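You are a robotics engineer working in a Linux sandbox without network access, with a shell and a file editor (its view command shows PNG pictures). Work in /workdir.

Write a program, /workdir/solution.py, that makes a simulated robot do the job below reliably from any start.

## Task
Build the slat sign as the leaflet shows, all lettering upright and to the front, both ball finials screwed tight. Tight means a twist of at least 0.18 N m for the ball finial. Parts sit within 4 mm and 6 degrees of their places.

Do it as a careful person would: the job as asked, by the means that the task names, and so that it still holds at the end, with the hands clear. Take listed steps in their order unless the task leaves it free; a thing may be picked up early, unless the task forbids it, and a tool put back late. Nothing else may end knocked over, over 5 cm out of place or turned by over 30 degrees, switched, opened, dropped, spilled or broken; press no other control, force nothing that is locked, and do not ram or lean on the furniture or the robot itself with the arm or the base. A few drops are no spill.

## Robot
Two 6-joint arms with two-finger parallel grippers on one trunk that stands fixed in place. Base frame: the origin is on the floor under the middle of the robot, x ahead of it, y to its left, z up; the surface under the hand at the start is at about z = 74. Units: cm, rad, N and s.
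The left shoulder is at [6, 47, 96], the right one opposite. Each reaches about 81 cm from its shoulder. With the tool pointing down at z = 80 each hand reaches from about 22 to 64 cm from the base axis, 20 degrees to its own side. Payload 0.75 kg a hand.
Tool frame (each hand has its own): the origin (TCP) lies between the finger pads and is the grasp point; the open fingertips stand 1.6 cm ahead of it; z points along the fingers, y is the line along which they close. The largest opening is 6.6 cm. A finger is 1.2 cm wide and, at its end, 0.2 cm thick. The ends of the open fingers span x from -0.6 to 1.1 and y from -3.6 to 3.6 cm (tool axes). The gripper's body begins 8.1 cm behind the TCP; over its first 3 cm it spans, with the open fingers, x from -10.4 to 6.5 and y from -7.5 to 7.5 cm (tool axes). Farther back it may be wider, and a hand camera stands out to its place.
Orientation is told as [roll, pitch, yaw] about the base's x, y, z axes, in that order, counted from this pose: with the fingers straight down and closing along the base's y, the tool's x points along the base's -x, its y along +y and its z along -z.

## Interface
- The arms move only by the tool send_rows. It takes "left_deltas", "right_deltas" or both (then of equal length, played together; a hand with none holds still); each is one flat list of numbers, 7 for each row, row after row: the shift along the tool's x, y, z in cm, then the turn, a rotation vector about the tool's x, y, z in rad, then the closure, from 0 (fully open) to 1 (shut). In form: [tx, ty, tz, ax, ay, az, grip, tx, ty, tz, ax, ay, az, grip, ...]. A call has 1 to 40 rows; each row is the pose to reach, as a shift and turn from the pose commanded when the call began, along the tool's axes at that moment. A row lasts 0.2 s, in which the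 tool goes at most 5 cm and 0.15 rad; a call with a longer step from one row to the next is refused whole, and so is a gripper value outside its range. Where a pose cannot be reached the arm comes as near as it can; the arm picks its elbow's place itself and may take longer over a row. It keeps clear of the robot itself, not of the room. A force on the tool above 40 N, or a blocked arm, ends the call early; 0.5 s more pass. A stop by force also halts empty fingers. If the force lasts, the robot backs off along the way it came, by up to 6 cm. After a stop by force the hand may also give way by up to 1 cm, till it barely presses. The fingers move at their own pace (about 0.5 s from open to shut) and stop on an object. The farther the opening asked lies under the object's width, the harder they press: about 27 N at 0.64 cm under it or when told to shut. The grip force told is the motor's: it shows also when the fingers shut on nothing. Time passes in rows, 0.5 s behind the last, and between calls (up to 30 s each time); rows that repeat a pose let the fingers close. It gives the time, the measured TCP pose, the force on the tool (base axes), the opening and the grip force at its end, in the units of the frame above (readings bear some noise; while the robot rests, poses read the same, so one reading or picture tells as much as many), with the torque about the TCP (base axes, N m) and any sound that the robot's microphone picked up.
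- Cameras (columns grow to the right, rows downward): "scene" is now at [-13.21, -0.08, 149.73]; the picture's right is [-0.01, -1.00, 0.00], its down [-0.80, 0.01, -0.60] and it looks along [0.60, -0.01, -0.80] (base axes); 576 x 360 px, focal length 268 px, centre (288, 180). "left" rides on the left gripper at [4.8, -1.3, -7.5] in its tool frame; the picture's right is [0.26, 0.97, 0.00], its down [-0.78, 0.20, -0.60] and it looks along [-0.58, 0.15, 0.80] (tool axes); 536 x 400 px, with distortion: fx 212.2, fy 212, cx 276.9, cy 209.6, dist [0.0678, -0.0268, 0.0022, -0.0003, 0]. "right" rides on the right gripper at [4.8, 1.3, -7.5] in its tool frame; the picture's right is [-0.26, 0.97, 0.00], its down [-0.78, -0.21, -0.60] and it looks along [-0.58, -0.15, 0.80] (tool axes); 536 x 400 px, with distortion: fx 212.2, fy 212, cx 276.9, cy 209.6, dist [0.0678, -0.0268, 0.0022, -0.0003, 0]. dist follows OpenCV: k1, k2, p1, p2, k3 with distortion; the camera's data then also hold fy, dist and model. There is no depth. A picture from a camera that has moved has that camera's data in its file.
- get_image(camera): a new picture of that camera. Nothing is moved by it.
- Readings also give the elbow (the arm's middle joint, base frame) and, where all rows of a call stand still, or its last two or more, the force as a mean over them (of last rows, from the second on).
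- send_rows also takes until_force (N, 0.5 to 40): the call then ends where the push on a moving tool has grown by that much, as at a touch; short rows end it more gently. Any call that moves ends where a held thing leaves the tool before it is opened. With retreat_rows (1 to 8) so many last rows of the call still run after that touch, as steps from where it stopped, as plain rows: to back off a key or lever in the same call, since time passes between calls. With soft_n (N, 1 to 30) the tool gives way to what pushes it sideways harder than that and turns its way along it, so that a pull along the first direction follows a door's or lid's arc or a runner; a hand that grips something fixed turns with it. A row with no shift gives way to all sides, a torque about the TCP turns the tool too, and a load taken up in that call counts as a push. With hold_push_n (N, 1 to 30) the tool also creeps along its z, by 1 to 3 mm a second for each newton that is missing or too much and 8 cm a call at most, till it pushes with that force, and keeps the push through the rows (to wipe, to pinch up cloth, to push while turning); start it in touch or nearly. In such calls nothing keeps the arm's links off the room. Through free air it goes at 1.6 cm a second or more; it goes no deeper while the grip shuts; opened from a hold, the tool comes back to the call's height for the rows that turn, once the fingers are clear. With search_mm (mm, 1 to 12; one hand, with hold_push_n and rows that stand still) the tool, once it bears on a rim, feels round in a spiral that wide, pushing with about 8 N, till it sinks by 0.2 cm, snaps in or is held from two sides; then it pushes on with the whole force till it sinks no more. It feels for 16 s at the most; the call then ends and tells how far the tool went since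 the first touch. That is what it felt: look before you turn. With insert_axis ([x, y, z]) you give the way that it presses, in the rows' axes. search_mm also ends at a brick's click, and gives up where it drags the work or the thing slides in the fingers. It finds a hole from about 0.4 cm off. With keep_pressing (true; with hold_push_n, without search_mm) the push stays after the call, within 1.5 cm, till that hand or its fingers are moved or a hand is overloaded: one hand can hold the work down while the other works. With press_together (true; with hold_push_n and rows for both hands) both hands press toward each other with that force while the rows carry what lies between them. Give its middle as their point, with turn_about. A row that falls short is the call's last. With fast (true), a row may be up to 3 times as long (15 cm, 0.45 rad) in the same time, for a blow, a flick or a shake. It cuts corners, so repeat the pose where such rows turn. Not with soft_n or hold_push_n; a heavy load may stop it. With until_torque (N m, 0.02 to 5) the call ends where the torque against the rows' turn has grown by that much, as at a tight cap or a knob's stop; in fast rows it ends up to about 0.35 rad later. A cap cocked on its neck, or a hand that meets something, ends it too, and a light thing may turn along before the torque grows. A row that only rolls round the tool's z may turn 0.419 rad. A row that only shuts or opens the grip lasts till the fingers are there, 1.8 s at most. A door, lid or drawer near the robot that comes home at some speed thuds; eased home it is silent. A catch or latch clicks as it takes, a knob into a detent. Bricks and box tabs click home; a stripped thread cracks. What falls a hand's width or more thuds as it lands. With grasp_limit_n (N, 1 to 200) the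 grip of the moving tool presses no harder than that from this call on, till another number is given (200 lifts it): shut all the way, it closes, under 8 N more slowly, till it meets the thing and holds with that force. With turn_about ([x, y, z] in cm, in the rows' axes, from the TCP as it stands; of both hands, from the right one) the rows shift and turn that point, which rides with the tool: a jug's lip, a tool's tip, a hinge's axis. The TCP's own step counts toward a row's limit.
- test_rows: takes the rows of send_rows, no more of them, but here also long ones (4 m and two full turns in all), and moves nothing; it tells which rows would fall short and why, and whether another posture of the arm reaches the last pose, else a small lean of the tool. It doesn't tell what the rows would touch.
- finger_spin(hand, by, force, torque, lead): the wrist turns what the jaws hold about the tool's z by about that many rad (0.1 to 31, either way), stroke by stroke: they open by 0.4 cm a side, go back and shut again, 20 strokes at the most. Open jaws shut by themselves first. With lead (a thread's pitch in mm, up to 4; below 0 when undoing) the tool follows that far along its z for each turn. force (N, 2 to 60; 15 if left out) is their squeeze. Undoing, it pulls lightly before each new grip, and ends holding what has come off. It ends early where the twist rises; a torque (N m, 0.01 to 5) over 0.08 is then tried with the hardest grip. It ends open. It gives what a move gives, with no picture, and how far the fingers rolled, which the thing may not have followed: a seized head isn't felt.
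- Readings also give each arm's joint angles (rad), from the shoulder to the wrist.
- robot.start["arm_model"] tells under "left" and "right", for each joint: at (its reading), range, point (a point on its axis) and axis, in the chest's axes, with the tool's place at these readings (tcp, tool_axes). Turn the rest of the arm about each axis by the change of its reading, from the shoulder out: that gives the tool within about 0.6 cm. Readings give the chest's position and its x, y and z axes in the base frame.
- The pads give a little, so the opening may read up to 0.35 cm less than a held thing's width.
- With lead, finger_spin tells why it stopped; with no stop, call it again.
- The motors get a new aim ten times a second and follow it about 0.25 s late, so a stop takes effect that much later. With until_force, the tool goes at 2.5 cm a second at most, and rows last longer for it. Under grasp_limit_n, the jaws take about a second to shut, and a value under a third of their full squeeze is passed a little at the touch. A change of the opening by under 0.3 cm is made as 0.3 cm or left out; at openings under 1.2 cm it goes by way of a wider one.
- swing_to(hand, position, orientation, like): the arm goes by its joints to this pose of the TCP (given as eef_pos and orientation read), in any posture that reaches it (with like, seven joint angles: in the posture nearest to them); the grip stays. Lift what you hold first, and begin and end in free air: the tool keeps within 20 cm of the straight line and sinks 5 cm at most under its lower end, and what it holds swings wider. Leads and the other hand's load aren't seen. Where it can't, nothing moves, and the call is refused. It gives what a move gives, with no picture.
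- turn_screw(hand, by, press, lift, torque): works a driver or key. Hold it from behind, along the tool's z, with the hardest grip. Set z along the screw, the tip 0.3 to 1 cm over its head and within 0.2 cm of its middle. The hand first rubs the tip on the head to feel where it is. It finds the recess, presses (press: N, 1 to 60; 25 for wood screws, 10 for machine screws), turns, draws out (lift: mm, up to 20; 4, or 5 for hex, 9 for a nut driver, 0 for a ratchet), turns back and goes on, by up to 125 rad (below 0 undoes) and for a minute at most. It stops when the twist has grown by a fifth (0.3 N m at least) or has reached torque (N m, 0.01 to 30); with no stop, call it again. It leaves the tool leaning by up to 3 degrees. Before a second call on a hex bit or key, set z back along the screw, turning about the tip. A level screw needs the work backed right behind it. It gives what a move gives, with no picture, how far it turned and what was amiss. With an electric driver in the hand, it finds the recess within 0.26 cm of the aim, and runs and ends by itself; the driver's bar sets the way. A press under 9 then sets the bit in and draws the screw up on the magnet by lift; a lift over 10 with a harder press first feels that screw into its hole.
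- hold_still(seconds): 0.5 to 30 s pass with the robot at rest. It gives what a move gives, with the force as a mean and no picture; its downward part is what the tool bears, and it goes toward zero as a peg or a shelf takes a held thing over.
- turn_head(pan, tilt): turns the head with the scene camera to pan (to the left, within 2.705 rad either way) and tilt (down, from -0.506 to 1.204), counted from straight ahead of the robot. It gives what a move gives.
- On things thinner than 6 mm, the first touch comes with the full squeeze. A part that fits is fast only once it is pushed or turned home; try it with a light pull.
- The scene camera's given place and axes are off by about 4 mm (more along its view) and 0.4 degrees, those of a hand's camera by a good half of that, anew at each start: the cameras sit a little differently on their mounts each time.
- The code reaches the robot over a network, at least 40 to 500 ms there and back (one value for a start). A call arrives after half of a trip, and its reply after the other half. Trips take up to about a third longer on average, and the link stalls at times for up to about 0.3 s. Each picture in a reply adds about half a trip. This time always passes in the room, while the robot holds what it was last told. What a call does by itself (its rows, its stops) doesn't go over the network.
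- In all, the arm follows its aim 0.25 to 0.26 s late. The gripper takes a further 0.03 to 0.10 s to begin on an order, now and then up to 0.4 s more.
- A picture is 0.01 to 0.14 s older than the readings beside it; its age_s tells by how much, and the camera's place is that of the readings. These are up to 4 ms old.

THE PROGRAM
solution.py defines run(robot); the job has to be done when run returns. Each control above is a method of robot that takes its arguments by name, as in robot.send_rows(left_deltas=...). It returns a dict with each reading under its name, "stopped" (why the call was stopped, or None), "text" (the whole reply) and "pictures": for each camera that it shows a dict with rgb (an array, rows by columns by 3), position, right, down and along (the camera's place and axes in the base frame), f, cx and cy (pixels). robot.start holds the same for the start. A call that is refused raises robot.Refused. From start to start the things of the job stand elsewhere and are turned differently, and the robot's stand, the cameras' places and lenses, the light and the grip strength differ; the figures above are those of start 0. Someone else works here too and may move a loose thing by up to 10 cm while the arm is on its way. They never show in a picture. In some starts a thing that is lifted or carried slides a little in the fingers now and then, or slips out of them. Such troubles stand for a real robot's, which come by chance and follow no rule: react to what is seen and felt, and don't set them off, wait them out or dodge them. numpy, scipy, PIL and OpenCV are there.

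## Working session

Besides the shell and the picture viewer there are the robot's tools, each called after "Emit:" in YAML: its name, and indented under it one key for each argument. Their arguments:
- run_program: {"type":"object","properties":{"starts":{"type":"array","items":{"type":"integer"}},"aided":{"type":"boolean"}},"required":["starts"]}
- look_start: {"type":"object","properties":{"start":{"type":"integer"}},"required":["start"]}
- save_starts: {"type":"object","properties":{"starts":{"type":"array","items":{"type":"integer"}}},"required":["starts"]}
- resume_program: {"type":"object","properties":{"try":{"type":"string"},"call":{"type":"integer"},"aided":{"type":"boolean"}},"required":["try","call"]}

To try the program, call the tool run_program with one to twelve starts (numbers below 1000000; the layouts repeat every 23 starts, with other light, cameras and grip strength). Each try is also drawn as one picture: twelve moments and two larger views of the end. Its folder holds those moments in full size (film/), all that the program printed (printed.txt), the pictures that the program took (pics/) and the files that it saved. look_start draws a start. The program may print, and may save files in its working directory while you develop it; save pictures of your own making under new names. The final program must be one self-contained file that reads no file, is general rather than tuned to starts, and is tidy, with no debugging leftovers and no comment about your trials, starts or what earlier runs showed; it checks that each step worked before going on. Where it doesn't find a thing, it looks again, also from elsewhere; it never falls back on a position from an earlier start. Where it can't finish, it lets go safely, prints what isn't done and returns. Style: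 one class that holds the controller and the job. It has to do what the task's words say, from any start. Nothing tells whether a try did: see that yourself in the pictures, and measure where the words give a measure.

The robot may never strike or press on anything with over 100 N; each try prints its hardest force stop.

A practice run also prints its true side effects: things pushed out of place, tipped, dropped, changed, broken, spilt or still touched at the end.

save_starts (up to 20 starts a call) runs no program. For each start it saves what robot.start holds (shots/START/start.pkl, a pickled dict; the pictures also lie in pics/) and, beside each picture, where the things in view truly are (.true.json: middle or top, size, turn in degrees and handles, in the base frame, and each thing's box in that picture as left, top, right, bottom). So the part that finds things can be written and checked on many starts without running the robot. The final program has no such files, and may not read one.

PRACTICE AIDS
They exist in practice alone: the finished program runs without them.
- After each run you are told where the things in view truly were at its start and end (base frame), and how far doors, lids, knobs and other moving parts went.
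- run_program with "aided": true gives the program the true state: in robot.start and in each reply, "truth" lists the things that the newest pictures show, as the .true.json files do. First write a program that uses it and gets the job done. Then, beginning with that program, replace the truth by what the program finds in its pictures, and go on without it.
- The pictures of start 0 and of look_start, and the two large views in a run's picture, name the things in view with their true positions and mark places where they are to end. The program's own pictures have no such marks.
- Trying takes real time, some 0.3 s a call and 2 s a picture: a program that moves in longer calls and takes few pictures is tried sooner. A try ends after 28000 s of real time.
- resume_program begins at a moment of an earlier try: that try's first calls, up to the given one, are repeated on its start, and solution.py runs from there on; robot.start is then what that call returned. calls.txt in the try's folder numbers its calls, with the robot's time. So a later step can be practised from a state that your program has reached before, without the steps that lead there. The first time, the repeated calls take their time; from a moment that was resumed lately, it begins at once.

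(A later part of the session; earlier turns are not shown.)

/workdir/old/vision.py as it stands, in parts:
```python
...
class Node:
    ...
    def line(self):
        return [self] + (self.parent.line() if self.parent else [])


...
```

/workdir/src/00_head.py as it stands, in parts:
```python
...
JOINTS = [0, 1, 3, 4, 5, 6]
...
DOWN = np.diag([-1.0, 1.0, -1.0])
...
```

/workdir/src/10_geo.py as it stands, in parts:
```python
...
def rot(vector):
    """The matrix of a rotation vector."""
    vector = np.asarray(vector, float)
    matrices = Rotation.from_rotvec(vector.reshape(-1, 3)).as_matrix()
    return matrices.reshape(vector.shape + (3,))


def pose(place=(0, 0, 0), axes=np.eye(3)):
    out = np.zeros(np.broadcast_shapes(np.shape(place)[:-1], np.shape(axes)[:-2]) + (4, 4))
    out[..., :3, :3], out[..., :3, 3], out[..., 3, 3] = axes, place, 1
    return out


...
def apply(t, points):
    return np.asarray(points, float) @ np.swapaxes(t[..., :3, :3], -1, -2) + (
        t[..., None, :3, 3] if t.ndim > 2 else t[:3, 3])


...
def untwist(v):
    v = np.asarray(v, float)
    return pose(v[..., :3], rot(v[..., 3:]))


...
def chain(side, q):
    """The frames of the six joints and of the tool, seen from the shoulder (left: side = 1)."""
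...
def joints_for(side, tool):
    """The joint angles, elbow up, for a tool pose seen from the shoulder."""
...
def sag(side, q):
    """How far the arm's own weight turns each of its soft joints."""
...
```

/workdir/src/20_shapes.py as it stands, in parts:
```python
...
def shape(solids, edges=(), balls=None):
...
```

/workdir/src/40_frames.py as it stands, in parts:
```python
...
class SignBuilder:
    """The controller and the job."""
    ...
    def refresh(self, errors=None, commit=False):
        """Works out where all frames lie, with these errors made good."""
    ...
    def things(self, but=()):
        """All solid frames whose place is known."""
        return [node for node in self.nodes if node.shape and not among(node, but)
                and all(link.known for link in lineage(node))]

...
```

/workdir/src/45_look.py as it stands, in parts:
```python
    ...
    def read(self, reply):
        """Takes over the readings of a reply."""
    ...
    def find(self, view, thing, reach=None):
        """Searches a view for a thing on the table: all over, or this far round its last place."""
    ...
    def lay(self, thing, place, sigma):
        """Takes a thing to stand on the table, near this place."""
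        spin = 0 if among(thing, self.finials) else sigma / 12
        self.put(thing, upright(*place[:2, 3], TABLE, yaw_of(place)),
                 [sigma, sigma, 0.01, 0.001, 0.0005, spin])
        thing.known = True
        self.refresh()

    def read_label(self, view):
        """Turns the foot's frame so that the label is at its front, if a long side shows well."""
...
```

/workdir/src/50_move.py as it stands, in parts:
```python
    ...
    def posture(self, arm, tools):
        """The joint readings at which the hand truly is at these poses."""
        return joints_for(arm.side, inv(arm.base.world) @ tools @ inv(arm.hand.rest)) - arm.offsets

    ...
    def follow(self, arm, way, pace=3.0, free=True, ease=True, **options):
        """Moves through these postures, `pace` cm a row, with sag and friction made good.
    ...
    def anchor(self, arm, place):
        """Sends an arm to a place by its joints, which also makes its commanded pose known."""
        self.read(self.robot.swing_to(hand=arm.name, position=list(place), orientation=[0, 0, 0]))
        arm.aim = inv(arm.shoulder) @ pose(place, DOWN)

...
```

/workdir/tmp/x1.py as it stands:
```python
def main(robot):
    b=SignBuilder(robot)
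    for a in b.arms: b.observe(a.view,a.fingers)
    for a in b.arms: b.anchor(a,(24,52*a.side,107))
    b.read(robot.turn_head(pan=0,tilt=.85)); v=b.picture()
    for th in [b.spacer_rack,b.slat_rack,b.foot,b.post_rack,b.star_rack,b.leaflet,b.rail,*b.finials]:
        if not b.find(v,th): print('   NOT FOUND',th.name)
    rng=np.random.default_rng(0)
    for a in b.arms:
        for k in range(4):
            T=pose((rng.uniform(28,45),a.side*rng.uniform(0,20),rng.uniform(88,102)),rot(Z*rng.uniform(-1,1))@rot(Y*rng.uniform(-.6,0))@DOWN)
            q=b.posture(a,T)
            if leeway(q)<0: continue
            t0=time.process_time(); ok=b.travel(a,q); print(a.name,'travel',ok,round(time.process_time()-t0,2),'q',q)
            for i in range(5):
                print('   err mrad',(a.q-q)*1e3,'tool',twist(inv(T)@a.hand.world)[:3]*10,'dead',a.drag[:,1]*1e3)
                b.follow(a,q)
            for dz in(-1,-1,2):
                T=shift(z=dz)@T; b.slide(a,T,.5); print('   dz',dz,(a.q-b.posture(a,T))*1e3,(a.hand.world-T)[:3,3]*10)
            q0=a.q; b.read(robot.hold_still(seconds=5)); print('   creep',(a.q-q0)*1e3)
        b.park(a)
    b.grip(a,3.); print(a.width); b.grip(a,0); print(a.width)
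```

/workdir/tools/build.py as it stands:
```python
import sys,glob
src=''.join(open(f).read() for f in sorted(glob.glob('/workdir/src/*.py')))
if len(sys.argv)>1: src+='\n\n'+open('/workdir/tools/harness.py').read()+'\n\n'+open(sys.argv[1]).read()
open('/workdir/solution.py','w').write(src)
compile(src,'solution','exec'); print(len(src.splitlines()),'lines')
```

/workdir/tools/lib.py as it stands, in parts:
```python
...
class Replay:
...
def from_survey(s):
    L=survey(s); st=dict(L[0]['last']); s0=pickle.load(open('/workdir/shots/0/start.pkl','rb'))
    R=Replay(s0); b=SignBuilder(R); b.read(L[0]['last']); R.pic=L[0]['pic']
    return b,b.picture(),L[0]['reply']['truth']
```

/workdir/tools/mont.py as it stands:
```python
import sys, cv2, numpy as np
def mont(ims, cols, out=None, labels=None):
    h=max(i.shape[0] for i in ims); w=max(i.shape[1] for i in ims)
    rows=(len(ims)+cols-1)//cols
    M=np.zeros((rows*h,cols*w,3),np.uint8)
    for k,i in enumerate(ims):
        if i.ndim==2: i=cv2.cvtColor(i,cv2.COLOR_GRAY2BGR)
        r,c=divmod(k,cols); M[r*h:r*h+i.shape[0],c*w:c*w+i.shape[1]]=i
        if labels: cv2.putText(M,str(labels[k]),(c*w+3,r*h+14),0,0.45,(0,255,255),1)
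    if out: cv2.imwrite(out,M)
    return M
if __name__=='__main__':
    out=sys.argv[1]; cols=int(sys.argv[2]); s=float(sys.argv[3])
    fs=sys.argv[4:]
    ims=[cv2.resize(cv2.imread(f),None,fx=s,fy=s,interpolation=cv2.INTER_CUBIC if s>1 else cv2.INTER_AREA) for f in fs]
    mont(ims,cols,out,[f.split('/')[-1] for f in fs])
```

Emit:
run_program:
  starts: [0]

```text
start 0: the program ran to its end; ended at 113 s after 46 calls; force stops 0; side effects: none; picture: runs/012_start0/film.png
truly, at the start (base frame, cm): sign foot middle [63.0, -7.2, 75.8], turned -77.0 degrees; grooved post middle [66.1, 19.7, 86.5], turned -79.0 degrees; grooved post middle [67.6, 11.8, 86.5], turned 101.0 degrees; spacer strip middle [37.9, -31.7, 75.6], turned -87.0 degrees; green slat middle [46.9, 15.3, 75.9], turned -80.0 degrees; spacer strip middle [41.8, -31.5, 75.6], turned -87.0 degrees; blue slat middle [35.1, 13.3, 75.9], turned -80.0 degrees; spacer strip middle [45.7, -31.2, 75.6], turned -87.0 degrees; white slat middle [50.8, 16.0, 75.9], turned -80.0 degrees; spacer strip middle [49.6, -31.0, 75.6], turned -87.0 degrees; yellow slat middle [39.0, 14.0, 75.9], turned -80.0 degrees; spacer strip middle [53.5, -30.8, 75.6], turned -87.0 degrees; red slat middle [42.9, 14.7, 75.9], turned -80.0 degrees; cross rail middle [50.2, -6.5, 74.7], turned -99.0 degrees; red star middle [64.0, -33.4, 77.3], turned -77.0 degrees; white star middle [65.6, -40.2, 77.3], turned -77.0 degrees
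truly, at the end (base frame, cm): sign foot middle [63.0, -7.2, 75.8], turned -77.0 degrees; grooved post middle [66.1, 19.7, 86.5], turned -79.0 degrees; grooved post middle [67.6, 11.8, 86.5], turned 101.0 degrees; spacer strip middle [37.9, -31.7, 75.6], turned -87.0 degrees; green slat middle [46.9, 15.3, 75.9], turned -80.0 degrees; spacer strip middle [41.8, -31.5, 75.6], turned -87.0 degrees; blue slat middle [35.1, 13.3, 75.9], turned -80.0 degrees; spacer strip middle [45.7, -31.2, 75.6], turned -87.0 degrees; white slat middle [50.8, 16.0, 75.9], turned -80.0 degrees; spacer strip middle [49.6, -31.0, 75.6], turned -87.0 degrees; yellow slat middle [39.0, 14.0, 75.9], turned -80.0 degrees; spacer strip middle [53.5, -30.8, 75.6], turned -87.0 degrees; red slat middle [42.9, 14.7, 75.9], turned -80.0 degrees; cross rail middle [50.2, -6.5, 74.7], turned -99.0 degrees; red star middle [64.0, -33.4, 77.3], turned -77.0 degrees; white star middle [65.6, -40.2, 77.3], turned -77.0 degrees
] [-0.1  0.3  1.4] 24.4
1.5 [ 1.5 -7.3  6.8 -4.1 -7.1 -1.2] [ 0.9 -7.7  7.1 -3.5 -6.  -2.4] [-0.1  0.3  1.5] 25.2
out-back [ 4.8 -7.   3.6 -1.   3.1 -1.5] [ 4.9 -7.7  3.1  0.5  2.  -2.4] [-2.6  0.1  2.2] 26.8
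out-back [ 3.4 -6.3  2.9 -0.4 -1.7 -0.9] [ 2.9 -7.7  3.1  0.5 -3.  -2.4] [-1.5 -0.5  2.1] 28.4
out-back [ 4.6 -6.9  3.3 -2.7  1.3  0.4] [ 4.9 -7.7  3.1 -1.5  1.  -2.4] [-2.  -0.   2.3] 30.0
out-back [ 7.9 -6.6  2.6 -4.6  0.4 -0.2] [ 6.9 -7.7  3.1 -1.5  1.  -2.4] [-2.7 -1.   2.4] 31.6
out-back [ 4.5 -7.4  3.5 -0.4 -1.2  0.2] [ 4.9 -7.7  3.1  0.5  1.  -2.4] [-2.1 -0.6  2.4] 33.2
out-back [ 7.  -6.5  1.3 -2.1 -2.2 -1.4] [ 6.9 -7.7  3.1 -1.5 -3.  -2.4] [-2.3 -1.7  2.7] 34.8
ramp5 [ 4.7 -7.   1.9 -4.5  0.6  0.5] [ 4.9 -5.7  1.1 -3.5  2.  -2.4] [-1.5 -0.2  2.8] 38.7
ramp5 [ 3.3 -6.   0.1 -0.9  5.7 -1.2] [ 2.9 -5.7  0.1 -1.5  6.  -2.4] [-1.9  0.3  2.8] 42.7
ramp5 [ 2.9 -5.2 -3.6  0.9  1.8 -1. ] [ 2.9 -5.7 -1.9  1.5  1.  -2.4] [-1.1 -1.1  3.5] 46.7
ramp5 [ 2.5 -4.8 -3.4 -0.3  3.1 -1.3] [ 2.9 -5.7 -1.9  0.5  2.  -2.4] [-0.9 -0.6  3.3] 50.7
ramp5 [ 2.2 -6.  -1.7  0.1 -1.6 -1.5] [ 2.9 -5.7 -1.9  1.5 -1.  -2.4] [-0.6 -1.   3.3] 54.7
ramp5 [ 1.8 -6.8  0.5  1.5  2.3 -1.9] [ 0.9 -5.7  0.1  1.5  4.  -2.4] [-1.4  0.   3. ] 58.7
rampall [ 3.4 14.3  3.1  3.2  6.2  1.8] [ 2.9 13.3  5.1  3.5  4.   1.6] [-2.6 -0.2 -7.7] 62.7
rampall [ 4.8 13.6 -1.8  3.7  8.2  4.6] [ 4.9 13.3 -1.9  3.5  8.   4.6] [-2.8 -1.2 -5.9] 66.7
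rampall [ 6.6 12.8  4.8 -0.5  4.2  7.4] [ 6.9 13.3  3.1  0.5  6.   4.6] [-3.2 -0.7 -7.4] 70.8
rampall [ 4.2 13.3  3.6 -1.3  2.5  4.9] [ 4.9 13.3  3.1 -1.5  4.   4.6] [-1.8 -0.4 -7.3] 74.8
rampall [ 5.7 15.2 -1.   3.5  7.7  3.7] [ 4.9 15.3  0.1  5.5  8.   2.6] [-3.1 -1.4 -6.9] 78.8
rampall [ 6.  10.4  9.5  1.9 -2.1  6.8] [ 4.9  9.3  8.1  3.5 -1.   4.6] [-3.3 -0.9 -7.8] 82.7
dither [-3.  -2.3 -8.1  0.   2.2 -1. ] [-2.1 -4.7 -6.9  0.5  1.  -2.4] [ 1.8 -0.1  3.5] 87.7
dither [-1.9 -1.4 -5.3 -2.3  0.9 -4.4] [-2.1 -0.7 -6.9 -1.5  1.  -5.4] [1.6 0.1 2.3] 92.7
dither [-1.  -0.7 -1.4 -0.7 -0.3 -4.2] [-0.1 -0.7 -1.9  0.5  1.  -4.4] [0.7 0.1 0.8] 97.7
dither [ 1.1 -3.4  1.6 -2.7 -0.5  0.1] [ 0.9 -4.7  3.1 -1.5 -1.  -0.4] [-0.2  0.3  1.2] 102.7
dither [-2.2 -5.1 -6.2  0.6 -1.  -4.4] [-2.1 -5.7 -5.9  1.5 -3.  -5.4] [ 1.5 -0.5  4.3] 107.7
dither [-0.5 -3.1 -1.4 -0.6  1.5  0.1] [-0.1 -4.7  0.1  0.5  1.  -0.4] [0.2 0.3 1.9] 112.7
# 46 test_rows every row is in reach
{'stopped': None, 'text': 'every row is in reach', 'every row is in reach': '', 'pictures': {}}
calls 47 cpu 0
```

```bash
cd /workdir && cat runs/012_start0/printed.txt
```

```text
0 [  1.3  -7.6   8.3  -3.9 -10.2  -0.3] [ 0.9 -5.7  7.1 -3.5 -8.  -2.4] [0.1 0.1 1.2] 11.1
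tiny [  1.3  -7.6   8.3  -3.9 -10.2  -0.3] [ 0.9 -5.7  7.1 -3.5 -8.  -2.4] [0.1 0.1 1.2] 11.9
tiny [  1.3  -7.6   8.3  -3.9 -10.2  -0.3] [ 0.9 -7.7  7.1 -3.5 -8.  -2.4] [0.1 0.1 1.2] 12.7
tiny [  1.3  -7.6   8.3  -3.9 -10.2  -0.3] [ 0.9 -7.7  7.1 -3.5 -8.  -2.4] [0.1 0.1 1.2] 13.4
tiny [  1.3  -7.6   8.3  -3.9 -10.2  -0.3] [ 0.9 -7.7  7.1 -3.5 -8.  -2.4] [0.1 0.1 1.2] 14.2
tiny [  1.3  -7.6   8.3  -3.9 -10.2  -0.3] [ 0.9 -7.7  7.1 -3.5 -8.  -2.4] [0.1 0.1 1.2] 15.0
tiny [  1.3  -7.6   8.3  -3.9 -10.2  -0.3] [ 0.9 -7.7  7.1 -3.5 -8.  -2.4] [0.1 0.1 1.2] 15.8
.3 [  1.3  -7.6   8.3  -3.9 -10.2  -0.3] [ 0.9 -7.7  7.1 -3.5 -8.  -2.4] [0.1 0.1 1.2] 16.6
.3 [  1.3  -7.6   8.3  -3.9 -10.2  -0.3] [ 0.9 -7.7  7.1 -3.5 -8.  -2.4] [0.1 0.1 1.2] 17.4
.3 [  1.3  -7.6   8.3  -3.9 -10.2  -0.3] [ 0.9 -7.7  7.1 -3.5 -8.  -2.4] [0.1 0.1 1.2] 18.2
.3 [  1.5  -7.9   8.6  -3.9 -10.3  -0.2] [ 0.9 -7.7  7.1 -3.5 -8.  -2.4] [0.  0.1 1.2] 18.9
.3 [  1.5  -7.9   8.6  -3.9 -10.3  -0.2] [ 0.9 -7.7  7.1 -3.5 -8.  -2.4] [0.  0.1 1.2] 19.7
.3 [  1.5  -7.9   8.6  -3.9 -10.3  -0.2] [ 0.9 -7.7  7.1 -3.5 -8.  -2.4] [0.  0.1 1.2] 20.5
1.5 [ 1.6 -6.6  6.3 -4.4 -5.4 -1.2] [ 0.9 -7.7  7.1 -3.5 -6.  -2.4] [-0.2  0.5  1.3] 21.3
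1.5 [ 1.6 -6.6  6.3 -4.4 -5.4 -1.2] [ 0.9 -7.7  7.1 -3.5 -6.  -2.4] [-0.2  0.5  1.3] 22.1
1.5 [ 1.6 -7.8  7.9 -4.1 -7.7 -1.1] [ 0.9 -7.7  7.1 -3.5 -6.  -2.4] [-0.2  0.4  1.4] 22.9
1.5 [ 1.5 -7.3  7.1 -4.1 -7.4 -1.2] [ 0.9 -7.7  7.1 -3.5 -6.  -2.4] [-0.1  0.3  1.4] 23.7
1.5 [ 1.5 -7.3  7.1 -4.1 -7.4 -1.2] [ 0.9 -7.7  7.1 -3.5 -6.  -2.4] [-0.1  0.3  1.4] 24.4
1.5 [ 1.5 -7.3  6.8 -4.1 -7.1 -1.2] [ 0.9 -7.7  7.1 -3.5 -6.  -2.4] [-0.1  0.3  1.5] 25.2
out-back [ 4.8 -7.   3.6 -1.   3.1 -1.5] [ 4.9 -7.7  3.1  0.5  2.  -2.4] [-2.6  0.1  2.2] 26.8
out-back [ 3.4 -6.3  2.9 -0.4 -1.7 -0.9] [ 2.9 -7.7  3.1  0.5 -3.  -2.4] [-1.5 -0.5  2.1] 28.4
out-back [ 4.6 -6.9  3.3 -2.7  1.3  0.4] [ 4.9 -7.7  3.1 -1.5  1.  -2.4] [-2.  -0.   2.3] 30.0
out-back [ 7.9 -6.6  2.6 -4.6  0.4 -0.2] [ 6.9 -7.7  3.1 -1.5  1.  -2.4] [-2.7 -1.   2.4] 31.6
out-back [ 4.5 -7.4  3.5 -0.4 -1.2  0.2] [ 4.9 -7.7  3.1  0.5  1.  -2.4] [-2.1 -0.6  2.4] 33.2
out-back [ 7.  -6.5  1.3 -2.1 -2.2 -1.4] [ 6.9 -7.7  3.1 -1.5 -3.  -2.4] [-2.3 -1.7  2.7] 34.8
ramp5 [ 4.7 -7.   1.9 -4.5  0.6  0.5] [ 4.9 -5.7  1.1 -3.5  2.  -2.4] [-1.5 -0.2  2.8] 38.7
ramp5 [ 3.3 -6.   0.1 -0.9  5.7 -1.2] [ 2.9 -5.7  0.1 -1.5  6.  -2.4] [-1.9  0.3  2.8] 42.7
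ramp5 [ 2.9 -5.2 -3.6  0.9  1.8 -1. ] [ 2.9 -5.7 -1.9  1.5  1.  -2.4] [-1.1 -1.1  3.5] 46.7
ramp5 [ 2.5 -4.8 -3.4 -0.3  3.1 -1.3] [ 2.9 -5.7 -1.9  0.5  2.  -2.4] [-0.9 -0.6  3.3] 50.7
ramp5 [ 2.2 -6.  -1.7  0.1 -1.6 -1.5] [ 2.9 -5.7 -1.9  1.5 -1.  -2.4] [-0.6 -1.   3.3] 54.7
ramp5 [ 1.8 -6.8  0.5  1.5  2.3 -1.9] [ 0.9 -5.7  0.1  1.5  4.  -2.4] [-1.4  0.   3. ] 58.7
rampall [ 3.4 14.3  3.1  3.2  6.2  1.8] [ 2.9 13.3  5.1  3.5  4.   1.6] [-2.6 -0.2 -7.7] 62.7
rampall [ 4.8 13.6 -1.8  3.7  8.2  4.6] [ 4.9 13.3 -1.9  3.5  8.   4.6] [-2.8 -1.2 -5.9] 66.7
rampall [ 6.6 12.8  4.8 -0.5  4.2  7.4] [ 6.9 13.3  3.1  0.5  6.   4.6] [-3.2 -0.7 -7.4] 70.8
rampall [ 4.2 13.3  3.6 -1.3  2.5  4.9] [ 4.9 13.3  3.1 -1.5  4.   4.6] [-1.8 -0.4 -7.3] 74.8
rampall [ 5.7 15.2 -1.   3.5  7.7  3.7] [ 4.9 15.3  0.1  5.5  8.   2.6] [-3.1 -1.4 -6.9] 78.8
rampall [ 6.  10.4  9.5  1.9 -2.1  6.8] [ 4.9  9.3  8.1  3.5 -1.   4.6] [-3.3 -0.9 -7.8] 82.7
dither [-3.  -2.3 -8.1  0.   2.2 -1. ] [-2.1 -4.7 -6.9  0.5  1.  -2.4] [ 1.8 -0.1  3.5] 87.7
dither [-1.9 -1.4 -5.3 -2.3  0.9 -4.4] [-2.1 -0.7 -6.9 -1.5  1.  -5.4] [1.6 0.1 2.3] 92.7
dither [-1.  -0.7 -1.4 -0.7 -0.3 -4.2] [-0.1 -0.7 -1.9  0.5  1.  -4.4] [0.7 0.1 0.8] 97.7
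dither [ 1.1 -3.4  1.6 -2.7 -0.5  0.1] [ 0.9 -4.7  3.1 -1.5 -1.  -0.4] [-0.2  0.3  1.2] 102.7
dither [-2.2 -5.1 -6.2  0.6 -1.  -4.4] [-2.1 -5.7 -5.9  1.5 -3.  -5.4] [ 1.5 -0.5  4.3] 107.7
dither [-0.5 -3.1 -1.4 -0.6  1.5  0.1] [-0.1 -4.7  0.1  0.5  1.  -0.4] [0.2 0.3 1.9] 112.7
# 46 test_rows every row is in reach
{'stopped': None, 'text': 'every row is in reach', 'every row is in reach': '', 'pictures': {}}
calls 47 cpu 0
```

```bash
cd /workdir && cat > tmp/x2.py <<'E'
def main(robot):
    np.set_printoptions(precision=1,suppress=True,linewidth=200)
    b=SignBuilder(robot)
    a=b.left; b.anchor(a,(24,52*a.side,107))
    rng=np.random.default_rng(0); D=[]
    T=pose((35,a.side*10,108),rot(Z*.5)@rot(Y*-.1)@DOWN)
    q=b.posture(a,T); b.follow(a,q)
    def go(rows,tag,**kw):
        rows=np.array(rows,float); b.read(robot.send_rows(left_deltas=np.c_[rows,np.zeros(len(rows))].ravel().tolist(),**kw)); a.aim=a.aim@untwist(rows[-1])
        J=np.array(b.reply['left_joint angles'])[JOINTS]; c=joints_for(1,a.aim); c=c+sag(1,c)
        D.append((tag,c,a.q,J,b.reply['left_ft_force'],b.reply['left_torque'],b.reply['clock'])); return np.r_[(J-c)*1e3,(chain(1,a.q)[6]-chain(1,c)[6])[:3,3]*10]
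    z=np.array([0,0,1,0,0,0.]); go([z],'0')
    for s,n,kw in [(.04,1,{}),(.08,1,{}),(.12,1,{}),(.16,1,{}),(.22,1,{}),(.4,1,{}),(.4,10,{}),(.3,3,dict(until_force=20))]:
        E=np.array([go(np.outer(np.arange(1,n+1)/n,z*s),(s,n),**kw) for i in range(12)])
        print(s,n,kw,'mean',E.mean(0),'jitter',np.sqrt((np.diff(E,axis=0)**2).mean(0)/2))
    for s in (.002,.004,.008,.016):
        E=np.array([go([[0,0,0,0,0,s]],(s,'r')) for i in range(10)])
        print('roll',s,'mean',E.mean(0),'jitter',np.sqrt((np.diff(E,axis=0)**2).mean(0)/2))
    pickle.dump(D,open('D.pkl','wb'))
E
python tools/build.py tmp/x2.py
```

```text
1179 lines
```

Emit:
run_program:
  starts: [0]

```text
start 0: the program ran to its end; ended at 145 s after 139 calls; force stops 0; side effects: none; picture: runs/013_start0/film.png
truly, at the start (base frame, cm): sign foot middle [63.0, -7.2, 75.8], turned -77.0 degrees; grooved post middle [66.1, 19.7, 86.5], turned -79.0 degrees; grooved post middle [67.6, 11.8, 86.5], turned 101.0 degrees; spacer strip middle [37.9, -31.7, 75.6], turned -87.0 degrees; green slat middle [46.9, 15.3, 75.9], turned -80.0 degrees; spacer strip middle [41.8, -31.5, 75.6], turned -87.0 degrees; blue slat middle [35.1, 13.3, 75.9], turned -80.0 degrees; spacer strip middle [45.7, -31.2, 75.6], turned -87.0 degrees; white slat middle [50.8, 16.0, 75.9], turned -80.0 degrees; spacer strip middle [49.6, -31.0, 75.6], turned -87.0 degrees; yellow slat middle [39.0, 14.0, 75.9], turned -80.0 degrees; spacer strip middle [53.5, -30.8, 75.6], turned -87.0 degrees; red slat middle [42.9, 14.7, 75.9], turned -80.0 degrees; cross rail middle [50.2, -6.5, 74.7], turned -99.0 degrees; red star middle [64.0, -33.4, 77.3], turned -77.0 degrees; white star middle [65.6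, -40.2, 77.3], turned -77.0 degrees
truly, at the end (base frame, cm): sign foot middle [63.0, -7.2, 75.8], turned -77.0 degrees; grooved post middle [66.1, 19.7, 86.5], turned -79.0 degrees; grooved post middle [67.6, 11.8, 86.5], turned 101.0 degrees; spacer strip middle [37.9, -31.7, 75.6], turned -87.0 degrees; green slat middle [46.9, 15.3, 75.9], turned -80.0 degrees; spacer strip middle [41.8, -31.5, 75.6], turned -87.0 degrees; blue slat middle [35.1, 13.3, 75.9], turned -80.0 degrees; spacer strip middle [45.7, -31.2, 75.6], turned -87.0 degrees; white slat middle [50.8, 16.0, 75.9], turned -80.0 degrees; spacer strip middle [49.6, -31.0, 75.6], turned -87.0 degrees; yellow slat middle [39.0, 14.0, 75.9], turned -80.0 degrees; spacer strip middle [53.5, -30.8, 75.6], turned -87.0 degrees; red slat middle [42.9, 14.7, 75.9], turned -80.0 degrees; cross rail middle [50.2, -6.5, 74.7], turned -99.0 degrees; red star middle [64.0, -33.4, 77.3], turned -77.0 degrees; white star middle [65.6, -40.2, 77.3], turned -77.0 degrees
0.04 1 {} mean [-1.4  6.1 -9.7 -0.5  5.3 -4.9  1.2 -0.5  0. ] jitter [0.1 0.3 1.3 0.  1.2 0.4 0.1 0.2 0.4]
0.08 1 {} mean [  0.2   9.4 -11.2  -1.    4.3  -5.5   1.1  -1.5  -1.1] jitter [0.1 0.5 1.9 0.  1.4 0.1 0.1 0.2 0.6]
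0.12 1 {} mean [  2.9  12.  -13.2  -1.7   5.   -4.6   0.6  -2.4  -1.9] jitter [0.2 0.5 2.4 0.  1.6 0.6 0.1 0.2 0.7]
0.16 1 {} mean [  4.9  12.9 -12.7  -2.2   4.8  -4.3  -0.2  -3.3  -2.3] jitter [0.4 0.4 2.3 0.  1.7 0.4 0.2 0.2 0.7]
0.22 1 {} mean [  5.2   8.8 -14.3  -1.2   5.6  -4.7  -0.3  -3.2  -0.2] jitter [0.8 0.7 1.4 0.4 1.6 0.4 0.2 0.2 0.5]
0.4 1 {} mean [  5.7  -6.4 -13.6   0.5   7.2  -5.5  -0.7  -3.2   7. ] jitter [0.7 1.4 2.1 0.1 1.5 0.4 0.3 0.3 0.9]
0.4 10 {} mean [  6.  -11.4 -11.2   1.5   5.   -5.   -0.7  -3.9   8.7] jitter [0.6 1.1 1.1 0.5 1.7 0.5 0.2 0.2 0.3]
0.3 3 {'until_force': 20} mean [  5.4 -12.8 -11.3   1.7   5.1  -5.6   0.1  -4.4   9.1] jitter [0.6 1.3 1.8 0.4 1.4 0.4 0.4 0.2 0.2]
roll 0.002 mean [ 5.2 -9.8 -9.   2.5  4.1  4.   0.1 -4.3  7.1] jitter [0.5 0.5 0.5 0.  0.  1.8 0.1 0.1 0.2]
roll 0.004 mean [ 4.2 -9.1 -5.1  1.9  1.6  6.1 -0.  -3.1  5.5] jitter [0.  0.  0.8 2.  2.6 2.1 0.3 0.4 0.2]
roll 0.008 mean [ 2.2 -7.6 -1.3  1.7 -0.2  6.6 -0.3 -2.   4.2] jitter [0.  0.5 0.3 1.9 3.8 2.2 0.5 0.6 0.1]
roll 0.016 mean [ 2.2 -7.2 -0.7  2.5 -0.9  6.6 -0.3 -1.7  3.7] jitter [0.  0.  0.4 0.  5.2 2.3 0.6 0.9 0.1]
calls 140 cpu 0
```

```bash
cd /workdir && cat > tmp/an.py <<'E'
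import sys; sys.path.insert(0,'tools')
from lib import *
D=pickle.load(open('runs/013_start0/D.pkl','rb'))
np.set_printoptions(precision=1,suppress=True,linewidth=200)
for d in D[49:73]+D[97:]:
    T=chain(1,d[1]-sag(1,d[1]))[6]; e=Rotation.from_matrix(T[:3,:3]@DOWN).as_euler('xyz')
    print(d[0],(d[3]-d[1])*1e3,(d[2]-d[1])*1e3,e*1e3,d[4],d[5])
E
python tmp/an.py
```

```text
(0.22, 1) [  6.   12.6 -17.8  -2.4   7.9  -4. ] [  6.5  11.1 -16.1  -1.7   6.3  -4.4] [ -30.8 -105.1  503.6] [4.0, -5.2, 1.8] [0.08, 0.02, -0.06]
(0.22, 1) [  4.4  10.6 -14.   -2.4   5.2  -4.3] [  5.   12.  -14.2  -2.    5.5  -3.6] [ -30.8 -105.1  503.6] [3.9, -5.6, 1.5] [0.05, 0.04, -0.09]
(0.22, 1) [  4.9  10.4 -13.1  -2.4   5.4  -4.5] [  5.1  11.4 -12.3  -2.    4.2  -3.4] [ -30.8 -105.1  503.5] [4.5, -6.0, 2.3] [0.09, 0.01, -0.08]
(0.22, 1) [  5.4  10.3 -14.1  -2.4   5.6  -4.8] [  5.   11.3 -15.4  -1.7   5.4  -3.8] [ -30.8 -105.1  503.5] [3.9, -6.0, 1.8] [0.04, -0.02, -0.02]
(0.22, 1) [  5.9  10.  -14.   -2.4   5.8  -5. ] [  5.2  11.  -15.   -1.7   5.3  -3.6] [ -30.8 -105.1  503.5] [4.1, -5.9, 2.8] [0.05, 0.01, -0.06]
(0.22, 1) [  6.3   9.7 -13.8  -0.4   3.9  -5.3] [  5.2  10.3 -13.5  -1.7   4.3  -5.5] [ -30.8 -105.1  503.5] [3.9, -5.4, 2.2] [0.04, 0.01, -0.05]
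(0.22, 1) [  4.8   9.3 -15.6  -0.4   7.   -5.5] [  5.2  10.4 -16.9  -1.8   7.8  -3.8] [ -30.8 -105.1  503.5] [3.4, -5.6, 1.2] [0.05, -0.01, -0.08]
(0.22, 1) [  5.3   8.9 -13.2  -0.4   6.1  -5.7] [  5.8   7.8 -12.8  -1.5   4.2  -5.1] [ -30.8 -105.1  503.5] [3.1, -5.6, 0.5] [0.08, 0.03, -0.07]
(0.22, 1) [  5.7   8.4 -13.8  -0.4   6.1  -4. ] [  5.5   8.9 -14.2  -1.8   6.4  -5.4] [ -30.8 -105.1  503.5] [4.3, -5.2, 1.1] [0.06, 0.05, -0.06]
(0.22, 1) [  6.2   5.9 -13.2  -0.4   6.2  -4.2] [  5.7   8.1 -13.2  -1.8   6.3  -5.1] [ -30.8 -105.1  503.5] [3.9, -5.2, 1.1] [0.04, 0.02, -0.07]
(0.22, 1) [  3.7   5.3 -12.6  -0.3   2.1  -4.4] [  4.2   5.9 -10.8  -1.2   2.1  -4.7] [ -30.8 -105.1  503.5] [3.2, -5.3, 1.2] [0.05, 0.01, -0.05]
(0.22, 1) [  4.2   4.6 -16.9  -0.3   6.1  -4.6] [  5.2   5.2 -15.2  -2.9   5.   -4. ] [ -30.8 -105.1  503.5] [3.3, -4.8, 2.2] [0.06, 0.04, -0.09]
(0.4, 1) [  5.    3.3 -12.1  -0.2   6.7  -5.1] [  5.1   4.  -12.7  -1.2   5.8  -6.1] [ -30.8 -105.1  503.5] [2.8, -4.7, 1.9] [0.09, 0.02, -0.05]
(0.4, 1) [  5.9   1.8 -16.   -0.1   6.1  -5.4] [  5.8   2.6 -16.6  -2.5   6.1  -3.9] [ -30.8 -105.1  503.5] [2.3, -3.1, 2.4] [0.06, 0.04, -0.04]
(0.4, 1) [  6.7   0.1 -14.7  -0.    6.5  -5.8] [  6.7   2.  -16.5  -2.8   8.3  -4.9] [ -30.8 -105.1  503.5] [1.3, -3.0, 2.6] [0.02, 0.02, -0.09]
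(0.4, 1) [  5.6  -1.8 -18.1   0.1   9.8  -6.2] [  6.4  -1.1 -18.8  -2.1   9.   -3.9] [ -30.7 -105.1  503.5] [2.6, -2.7, 1.5] [0.07, 0.0, -0.09]
(0.4, 1) [  4.5  -3.8 -14.3   0.2   7.   -4.6] [  5.8  -2.4 -15.8  -2.1   7.2  -4.3] [ -30.7 -105.1  503.5] [3.2, -2.2, 2.2] [0.07, 0.04, -0.07]
(0.4, 1) [  4.3  -6.  -13.2   0.4   8.2  -5. ] [  5.   -3.9 -16.3  -2.1   9.2  -5.3] [ -30.7 -105.1  503.5] [1.5, -2.8, 1.8] [0.05, 0.02, -0.01]
(0.4, 1) [  5.2  -8.4 -10.9   0.5   6.2  -5.3] [  5.4  -7.4 -11.8  -1.8   6.2  -4.8] [ -30.7 -105.1  503.5] [1.5, -2.3, 1.4] [0.06, 0.04, -0.06]
(0.4, 1) [  6.  -10.9 -13.3   0.7   8.2  -5.7] [  6.4 -10.7 -12.2  -1.2   6.   -4.3] [ -30.7 -105.1  503.5] [0.9, -1.2, 1.6] [0.06, 0.01, -0.06]
(0.4, 1) [  6.9 -13.6 -14.5   0.9   8.1  -5.1] [  6.8 -11.3 -16.3  -0.9   8.7  -4.4] [ -30.7 -105.1  503.5] [-0.7, -0.8, 3.0] [0.08, 0.05, -0.1]
(0.4, 1) [  5.7 -12.5 -14.5   1.1   8.9  -5.4] [  6.4 -13.6 -13.9  -0.8   7.6  -4.8] [ -30.7 -105.1  503.5] [-0.2, -0.4, 2.6] [0.08, 0.05, -0.06]
(0.4, 1) [  6.6 -13.5  -9.2   1.3   4.7  -5.8] [  6.6 -13.7  -9.6  -1.1   5.5  -4.1] [ -30.7 -105.1  503.5] [-0.4, -0.4, 0.9] [0.01, 0.02, -0.1]
(0.4, 1) [  5.4 -11.6 -12.7   1.5   6.4  -6.2] [  6.3 -11.1 -13.8  -1.1   6.9  -4.6] [ -30.7 -105.1  503.5] [1.0, -0.5, 2.3] [0.05, 0.08, -0.09]
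(0.002, 'r') [  6.2 -12.1 -10.4   2.5   4.1  -2.9] [  5.  -11.9  -9.7   1.3   2.1  -2.6] [ -30.3 -105.1  501.5] [0.8, -1.9, 1.9] [0.05, 0.04, -0.04]
(0.002, 'r') [  6.2 -11.1 -10.4   2.5   4.1  -0.9] [  5.5  -9.4 -11.2   0.8   4.    0.2] [ -30.1 -105.2  499.5] [-0.8, -0.1, 1.3] [0.05, 0.09, -0.06]
(0.002, 'r') [  6.2 -11.1 -10.4   2.5   4.1   1.1] [  5.6  -9.7 -10.3   0.8   3.5   2.3] [ -29.9 -105.2  497.5] [0.8, -0.7, 3.1] [0.02, 0.05, 0.06]
(0.002, 'r') [ 6.2 -9.1 -8.4  2.5  4.1  3.1] [ 5.5 -9.6 -9.6  0.7  2.7  4.3] [ -29.7 -105.3  495.5] [0.2, 0.1, 1.7] [0.04, 0.02, 0.05]
(0.002, 'r') [ 6.2 -9.1 -8.4  2.5  4.1  5.1] [ 5.3 -9.7 -9.1  0.7  2.3  6.2] [ -29.5 -105.3  493.5] [-0.1, -0.6, 0.9] [0.03, 0.02, 0.05]
(0.002, 'r') [ 4.2 -9.1 -8.4  2.5  4.1  7.1] [ 5.2 -9.7 -8.4  0.7  1.6  8.2] [ -29.3 -105.4  491.5] [-0.4, -0.9, 1.2] [0.04, 0.06, 0.02]
(0.002, 'r') [ 4.2 -9.1 -8.4  2.5  4.1  9.1] [  5.2  -8.6 -10.    0.4   4.   10.2] [ -29.1 -105.5  489.5] [-0.1, -0.9, 1.1] [0.02, 0.04, 0.05]
(0.002, 'r') [ 4.2 -9.1 -8.4  2.5  4.1  4.1] [ 4.9 -9.2 -8.5  0.6  2.7  7. ] [ -28.8 -105.5  487.4] [0.7, -0.7, 1.6] [-0.02, -0.03, 0.09]
(0.002, 'r') [ 4.2 -9.1 -8.4  2.5  4.1  6.1] [ 4.9 -9.4 -7.5  0.5  1.8  9.1] [ -28.6 -105.6  485.4] [-0.2, -0.9, 1.6] [0.0, -0.01, 0.08]
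(0.002, 'r') [ 4.2 -9.1 -8.4  2.5  4.1  8.1] [ 4.9 -8.3 -9.1  0.2  4.3 11.2] [ -28.4 -105.6  483.4] [0.0, -0.8, 1.2] [-0.02, 0.01, 0.07]
(0.004, 'r') [ 4.2 -9.1 -6.4  2.5  4.1  5.1] [ 4.3 -9.5 -6.3  0.2  2.9  7.8] [ -28.  -105.7  479.4] [-0.6, -1.0, 0.8] [-0.02, -0.03, 0.08]
(0.004, 'r') [ 4.2 -9.1 -6.4  2.5  4.1  9.1] [ 3.8 -9.5 -6.   1.3  2.7 10.8] [ -27.6 -105.8  475.4] [-0.6, -0.7, 0.2] [-0.07, -0.03, 0.07]
(0.004, 'r') [ 4.2 -9.1 -6.4 -3.5  2.1 10.1] [ 4.5 -8.7 -7.1 -4.2  2.6 10.9] [ -27.1 -106.   471.4] [0.1, -0.4, 0.9] [0.09, 0.02, 0.06]
(0.004, 'r') [ 4.2 -9.1 -6.4  2.5  0.1  7.1] [ 4.1 -8.2 -7.   0.7  0.3  8.5] [ -26.7 -106.1  467.3] [2.2, -3.0, 1.1] [0.05, -0.01, 0.07]
(0.004, 'r') [ 4.2 -9.1 -6.4  2.5  2.1  4.1] [ 3.  -8.6 -6.1  2.9  0.3  3.5] [ -26.3 -106.2  463.3] [-0.3, -1.3, -0.3] [-0.05, 0.0, 0.08]
(0.004, 'r') [ 4.2 -9.1 -6.4  2.5  2.1  8.1] [ 3.  -8.9 -5.3  2.9 -0.3  7.6] [ -25.9 -106.3  459.3] [0.3, 0.2, 0.3] [-0.05, -0.07, 0.03]
(0.004, 'r') [ 4.2 -9.1 -6.4  2.5  4.   5.1] [ 3.6 -8.5 -5.2  2.3  2.6  5.5] [ -25.4 -106.4  455.3] [-1.7, 1.2, 0.9] [-0.04, -0.02, 0.07]
(0.004, 'r') [ 4.2 -9.1 -3.4  2.5 -5.   5.1] [ 4.  -7.3 -4.2  1.  -5.1  7.7] [ -25.  -106.5  451.3] [1.0, -1.3, 1.7] [0.0, 0.06, 0.07]
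(0.004, 'r') [ 4.2 -9.1 -1.4  2.5  0.   2.1] [ 3.7 -8.  -2.7  1.   0.2  2.5] [ -24.6 -106.6  447.2] [0.0, 0.2, 0.0] [-0.07, -0.04, 0.06]
(0.004, 'r') [ 4.2 -9.1 -1.4  2.5  2.   5.1] [ 3.9 -7.3 -4.   0.6  2.8  6.9] [ -24.2 -106.7  443.2] [0.0, -0.1, 0.7] [-0.02, -0.02, 0.09]
(0.008, 'r') [ 2.2 -9.1 -1.4  2.5 -1.   9.1] [ 3.8 -8.3 -2.2  0.4 -2.6 10.9] [ -23.3 -106.9  435.2] [1.1, -1.1, 0.7] [0.01, 0.04, 0.07]
(0.008, 'r') [ 2.2 -9.1 -1.4  2.5  7.   7.1] [ 3.5 -8.2 -2.1  0.8  6.3  6.5] [ -22.4 -107.   427.1] [-2.6, 3.0, 0.4] [-0.04, 0.01, 0.07]
(0.008, 'r') [ 2.2 -7.1 -1.4  2.5 -1.   6.1] [ 3.4 -7.9 -2.5  0.1 -0.6  7.8] [ -21.6 -107.2  419.1] [-0.4, -0.9, 1.2] [0.03, 0.07, 0.1]
(0.008, 'r') [ 2.2 -7.1 -1.4 -1.5 -1.   9.1] [ 3.2 -8.3 -1.6 -2.2 -1.2  9.7] [ -20.7 -107.4  411. ] [0.1, -0.6, 0.4] [-0.05, -0.07, 0.06]
(0.008, 'r') [ 2.2 -7.1 -1.4  2.5 -5.  10.1] [ 2.8 -8.9 -0.3  1.  -5.9 11. ] [ -19.9 -107.6  403. ] [0.4, -1.6, 0.6] [0.02, 0.03, 0.09]
(0.008, 'r') [ 2.2 -7.2 -1.4  2.5 -1.   7.1] [ 2.4 -7.8 -2.1  2.1  0.   8.1] [ -19.  -107.7  394.9] [0.9, -0.9, 1.0] [-0.01, 0.07, 0.07]
(0.008, 'r') [ 2.2 -7.2 -1.4 -1.5 -1.   6.1] [ 2.5 -7.4 -1.3 -2.5 -1.2  7.4] [ -18.1 -107.9  386.9] [0.6, -0.7, 0.2] [-0.04, -0.06, 0.05]
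(0.008, 'r') [ 2.2 -7.2 -1.4  2.5 -5.   7.1] [ 2.4 -7.6 -1.1  0.8 -5.1  8.8] [ -17.3 -108.   378.9] [1.4, -3.5, 0.9] [0.02, 0.08, 0.08]
(0.008, 'r') [ 2.2 -7.2 -0.4  2.5  4.   0.1] [ 2.6 -7.5 -1.5  1.5  5.   0.8] [ -16.4 -108.1  370.8] [-0.7, 1.2, 0.1] [-0.01, -0.06, 0.05]
(0.008, 'r') [ 2.2 -7.2 -1.4  2.5  2.   4.1] [ 2.7 -7.7 -1.1  1.   2.3  6.1] [ -15.5 -108.3  362.8] [-0.5, 0.5, 1.1] [0.02, 0.06, 0.09]
(0.016, 'r') [ 2.2 -7.2 -1.4  2.5 -0.  10.1] [ 2.6 -7.7 -0.4  0.7 -1.7 11.3] [ -13.8 -108.5  346.7] [-0.6, -1.0, 1.0] [-0.01, 0.08, 0.11]
(0.016, 'r') [ 2.2 -7.2 -0.4  2.5 -5.1  5.1] [ 2.9 -8.2  0.1  0.8 -6.   6.7] [ -12.  -108.7  330.6] [-0.4, -0.7, 0.2] [0.01, 0.01, 0.08]
(0.016, 'r') [ 2.2 -7.2 -1.4  2.5  3.9  7.1] [ 2.  -8.3 -0.1  1.4  2.4  7.5] [ -10.3 -108.9  314.5] [-2.4, 2.1, 0.7] [0.02, 0.03, 0.09]
(0.016, 'r') [ 2.2 -7.2 -0.5  2.5 -5.1  9.1] [ 2.3 -7.3 -1.   0.3 -4.7 10.5] [  -8.5 -109.   298.4] [1.3, -2.6, 0.3] [0.0, 0.05, 0.06]
(0.016, 'r') [ 2.2 -7.2 -0.5  2.5 -0.1  4.1] [ 1.8 -7.5 -1.3  2.5  1.6  4.9] [  -6.8 -109.2  282.3] [-0.4, -0.1, 0.9] [0.02, 0.03, 0.06]
(0.016, 'r') [ 2.2 -7.2 -0.5  2.5 -5.1  6.1] [ 2.1 -8.5  1.   0.5 -7.2  7.4] [  -5.  -109.2  266.2] [2.5, -2.0, 0.7] [-0.02, 0.05, 0.09]
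(0.016, 'r') [ 2.2 -7.2 -0.5  2.5  1.9  8.1] [ 2.1 -7.8  0.4  0.9 -0.1  9.3] [  -3.3 -109.3  250.1] [-1.9, 0.7, -0.1] [0.01, 0.04, 0.11]
(0.016, 'r') [ 2.2 -7.2 -0.5  2.5 -5.1  7.2] [ 2.7 -6.9 -1.1  0.4 -4.7  9.2] [  -1.5 -109.4  234. ] [1.7, -1.9, 0.4] [0.03, 0.05, 0.09]
(0.016, 'r') [ 2.2 -7.2 -0.5  2.5  5.9  7.2] [ 2.  -7.8  1.5  0.6  2.8  8.6] [   0.2 -109.4  217.9] [-1.7, 1.5, -1.0] [0.01, 0.05, 0.03]
(0.016, 'r') [ 2.2 -7.2 -0.5  2.5 -0.2  2.2] [ 2.3 -7.4  0.2  0.3 -1.8  5. ] [   2.  -109.3  201.8] [0.0, -0.3, 0.8] [0.04, 0.07, 0.13]
```

```bash
cd /workdir && cat > tmp/an.py <<'E'
import sys; sys.path.insert(0,'tools')
from lib import *
np.set_printoptions(precision=1,suppress=True,linewidth=200)
D=pickle.load(open('runs/011_start0/D.pkl','rb'))
for r,(name,k) in enumerate([('left',0),('left',1),('right',0),('right',1)]):
    R=[d for d in D if d[0]==name and d[1]==k]; side=1 if name=='left' else -1
    L=np.array([d[3]-d[4] for d in R[:49]])*1e3; s=sag(side,R[0][4])*1e3
    up=L[9:13].mean(0); dn=L[32:37].mean(0)
    print(name,k,'sag',s,'bias',(up+dn)/2+s,'dead',(up-dn)/2)
S=pickle.load(open('runs/007_start0/steps.pkl','rb')); print(type(S),len(S)); print(S[0])
E
python tmp/an.py; grep -n "steps" -r runs/007_start0/solution.py | head
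```

```text
left 0 sag [ 0.  20.3 10.6  1.4  0.3  0. ] bias [-0.3  2.2 -3.3 -0.6  0.6 -2.6] dead [ 5.8 12.1  7.5  0.8 -0.1  7.3]
left 1 sag [ 0.  18.  10.   2.2  3.  -0. ] bias [-0.   1.2 -1.8  3.2  3.3 -3.8] dead [ 5.5 11.6  6.4  5.4  1.5 -1.3]
right 0 sag [ 0.  19.7 10.8  0.6  1.7  0. ] bias [-1.1 -0.9  3.4  2.4  0.2 -1.9] dead [ 4.9 12.   1.4  1.9  3.6  4.3]
right 1 sag [ 0.  20.4  9.8  4.5 -0.6 -0. ] bias [ 0.6 -1.6  2.3 -0.8 -1.1 -1.2] dead [ 5.9 11.8  3.4  3.8  1.6 -0. ]
<class 'list'> 48
('left', array([ 0.4, -0.5,  2.1,  0. ,  1.6,  0.4]), array([ 0.9,  0.1,  1.7, -0. ,  1.3,  0.8]), {'stopped': None, 'text': "clock: 8.3\nleft_eef_pos: [33.07, 16.86, 97.56]\nleft_orientation: [-0.037, -0.068, -0.054]\nleft_ft_force: [-3.6, 4.9, -1.7]\nleft_mean force: [-2.79, 3.72, -1.61]\nleft_torque: [0.02, 0.06, -0.04]\nleft_grip_width: 6.6\nleft_grasp_force: 0.1\nleft_joint angles: [0.85, 0.136, 0.0, 1.684, -0.024, 1.248, 0.801]\nleft_elbow: [12.62, 39.47, 124.9]\nright_eef_pos: [24.91, -39.92, 104.65]\nright_orientation: [-0.007, 0.014, 0.005]\nright_ft_force: [1.4, 2.5, 0.9]\nright_mean force: [1.81, 1.78, 1.4]\nright_torque: [0.01, 0.05, -0.05]\nright_grip_width: 6.6\nright_grasp_force: 0.1\nright_joint angles: [0.36, -0.511, 0.0, 2.096, -0.002, 1.573, 0.354]\nright_elbow: [-2.9, -50.29, 125.1]\nleft joints allow a turn about the tool's z of: [3.84, -2.094]\nchest position: [0.01, -0.01, 95.99]\nchest axes: [[1.0, 0.0, 0.0], [0.0, 1.0, 0.0], [0.0, 0.0, 1.0]]\nhead pan, tilt: [0.002, 0.85]", 'clock': 8.3, 'left_eef_pos': [33.07, 16.86, 97.56], 'left_orientation': [-0.037, -0.068, -0.054], 'left_ft_force': [-3.6, 4.9, -1.7], 'left_mean force': [-2.79, 3.72, -1.61], 'left_torque': [0.02, 0.06, -0.04], 'left_grip_width': 6.6, 'left_grasp_force': 0.1, 'left_joint angles': [0.85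, 0.136, 0.0, 1.684, -0.024, 1.248, 0.801], 'left_elbow': [12.62, 39.47, 124.9], 'right_eef_pos': [24.91, -39.92, 104.65], 'right_orientation': [-0.007, 0.014, 0.005], 'right_ft_force': [1.4, 2.5, 0.9], 'right_mean force': [1.81, 1.78, 1.4], 'right_torque': [0.01, 0.05, -0.05], 'right_grip_width': 6.6, 'right_grasp_force': 0.1, 'right_joint angles': [0.36, -0.511, 0.0, 2.096, -0.002, 1.573, 0.354], 'right_elbow': [-2.9, -50.29, 125.1], "left joints allow a turn about the tool's z of": [3.84, -2.094], 'chest position': [0.01, -0.01, 95.99], 'chest axes': [[1.0, 0.0, 0.0], [0.0, 1.0, 0.0], [0.0, 0.0, 1.0]], 'head pan, tilt': [0.002, 0.85]})
119:    pickle.dump(data,open('steps.pkl','wb'))
```

```bash
cd /workdir && cat > tmp/lay.py <<'E'
import sys; sys.path.insert(0,'tools')
from lib import *
ims=[];K=[]
for s in range(24,47):
    b,v,truth=from_survey(s)
    for th in [b.spacer_rack,b.slat_rack,b.foot,b.post_rack,b.star_rack,b.leaflet,b.rail,*b.finials]:
        if not b.find(v,th): print(s,'NOT FOUND',th.name)
    b.read_label(v)
    K.append({'s':s,**{k:getattr(b,k).world for k in ['spacer_rack','slat_rack','foot','post_rack','star_rack','leaflet','rail']},'f0':b.finials[0].world,'f1':b.finials[1].world,'label':b.label_seen})
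pickle.dump(K,open('tmp/layouts.pkl','wb'))
E
time python tmp/lay.py
cat >> tools/lib.py <<'E'

def topview(b,title='',sc=3.0,extra=()):
    im=np.full((int(72*sc),int(104*sc),3),255,np.uint8)
    P=lambda p:np.c_[(50-p[:,1])*sc,(84-p[:,0])*sc].astype(np.int32)
    for sd in(1,-1): cv2.circle(im,tuple(P(np.array([[6,47*sd]]))[0]),int(55*sc),(220,220,220))
    cv2.line(im,*map(tuple,P(np.array([[18.5,60],[18.5,-60]]))),(0,0,0))
    for n in b.things(but=[b.table,b.platform,b.surroundings,*b.left.body,*b.right.body]):
        col={'foot':(0,60,140),'cross rail':(0,160,220),'finial':(255,0,255)}.get(n.name,(120,120,120))
        cv2.polylines(im,[cv2.convexHull(P(apply(n.world,n.shape.points)))],True,col,1,cv2.LINE_AA)
    cv2.line(im,*map(tuple,P(apply(b.foot.world,[[-7,-4.3,0],[7,-4.3,0]]))),(0,0,255),2)
    for T in extra: cv2.polylines(im,[cv2.convexHull(P(apply(T,b.foot.shape.points)))],True,(0,180,0),1,cv2.LINE_AA); cv2.line(im,*map(tuple,P(apply(T,[[-7,-4.3,0],[7,-4.3,0]]))),(0,100,0),1)
    cv2.putText(im,str(title),(2,12),0,.45,(0,0,0)); return im
def layout(k):
    K=pickle.load(open('/workdir/tmp/layouts.pkl','rb'))[k]
    b=SignBuilder(Replay(pickle.load(open('/workdir/shots/0/start.pkl','rb'))))
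    for name,T in K.items():
        n=b.finials[int(name[1])] if name in('f0','f1') else getattr(b,name,None)
        if n is not None and T is not None and np.ndim(T)==2 and T[2,3]>1: b.lay(n,T,.5)
    for a in b.arms: a.q=b.posture(a,pose((24,52*a.side,107),DOWN))
    b.refresh(); return b,K['s']
def tile(ims,c):
    ims=ims+[np.full_like(ims[0],255)]*(-len(ims)%c); return np.vstack([np.hstack(ims[i:i+c]) for i in range(0,len(ims),c)])
E
python - <<'E'
import sys; sys.path.insert(0,'/workdir/tools')
from lib import *
cv2.imwrite('/workdir/tmp/a.png',tile([topview(*layout(k)) for k in range(23)],5))
E
```

```text
31 NOT FOUND cross rail
real	0m59.587s
user	1m15.708s
sys	0m0.132s
```

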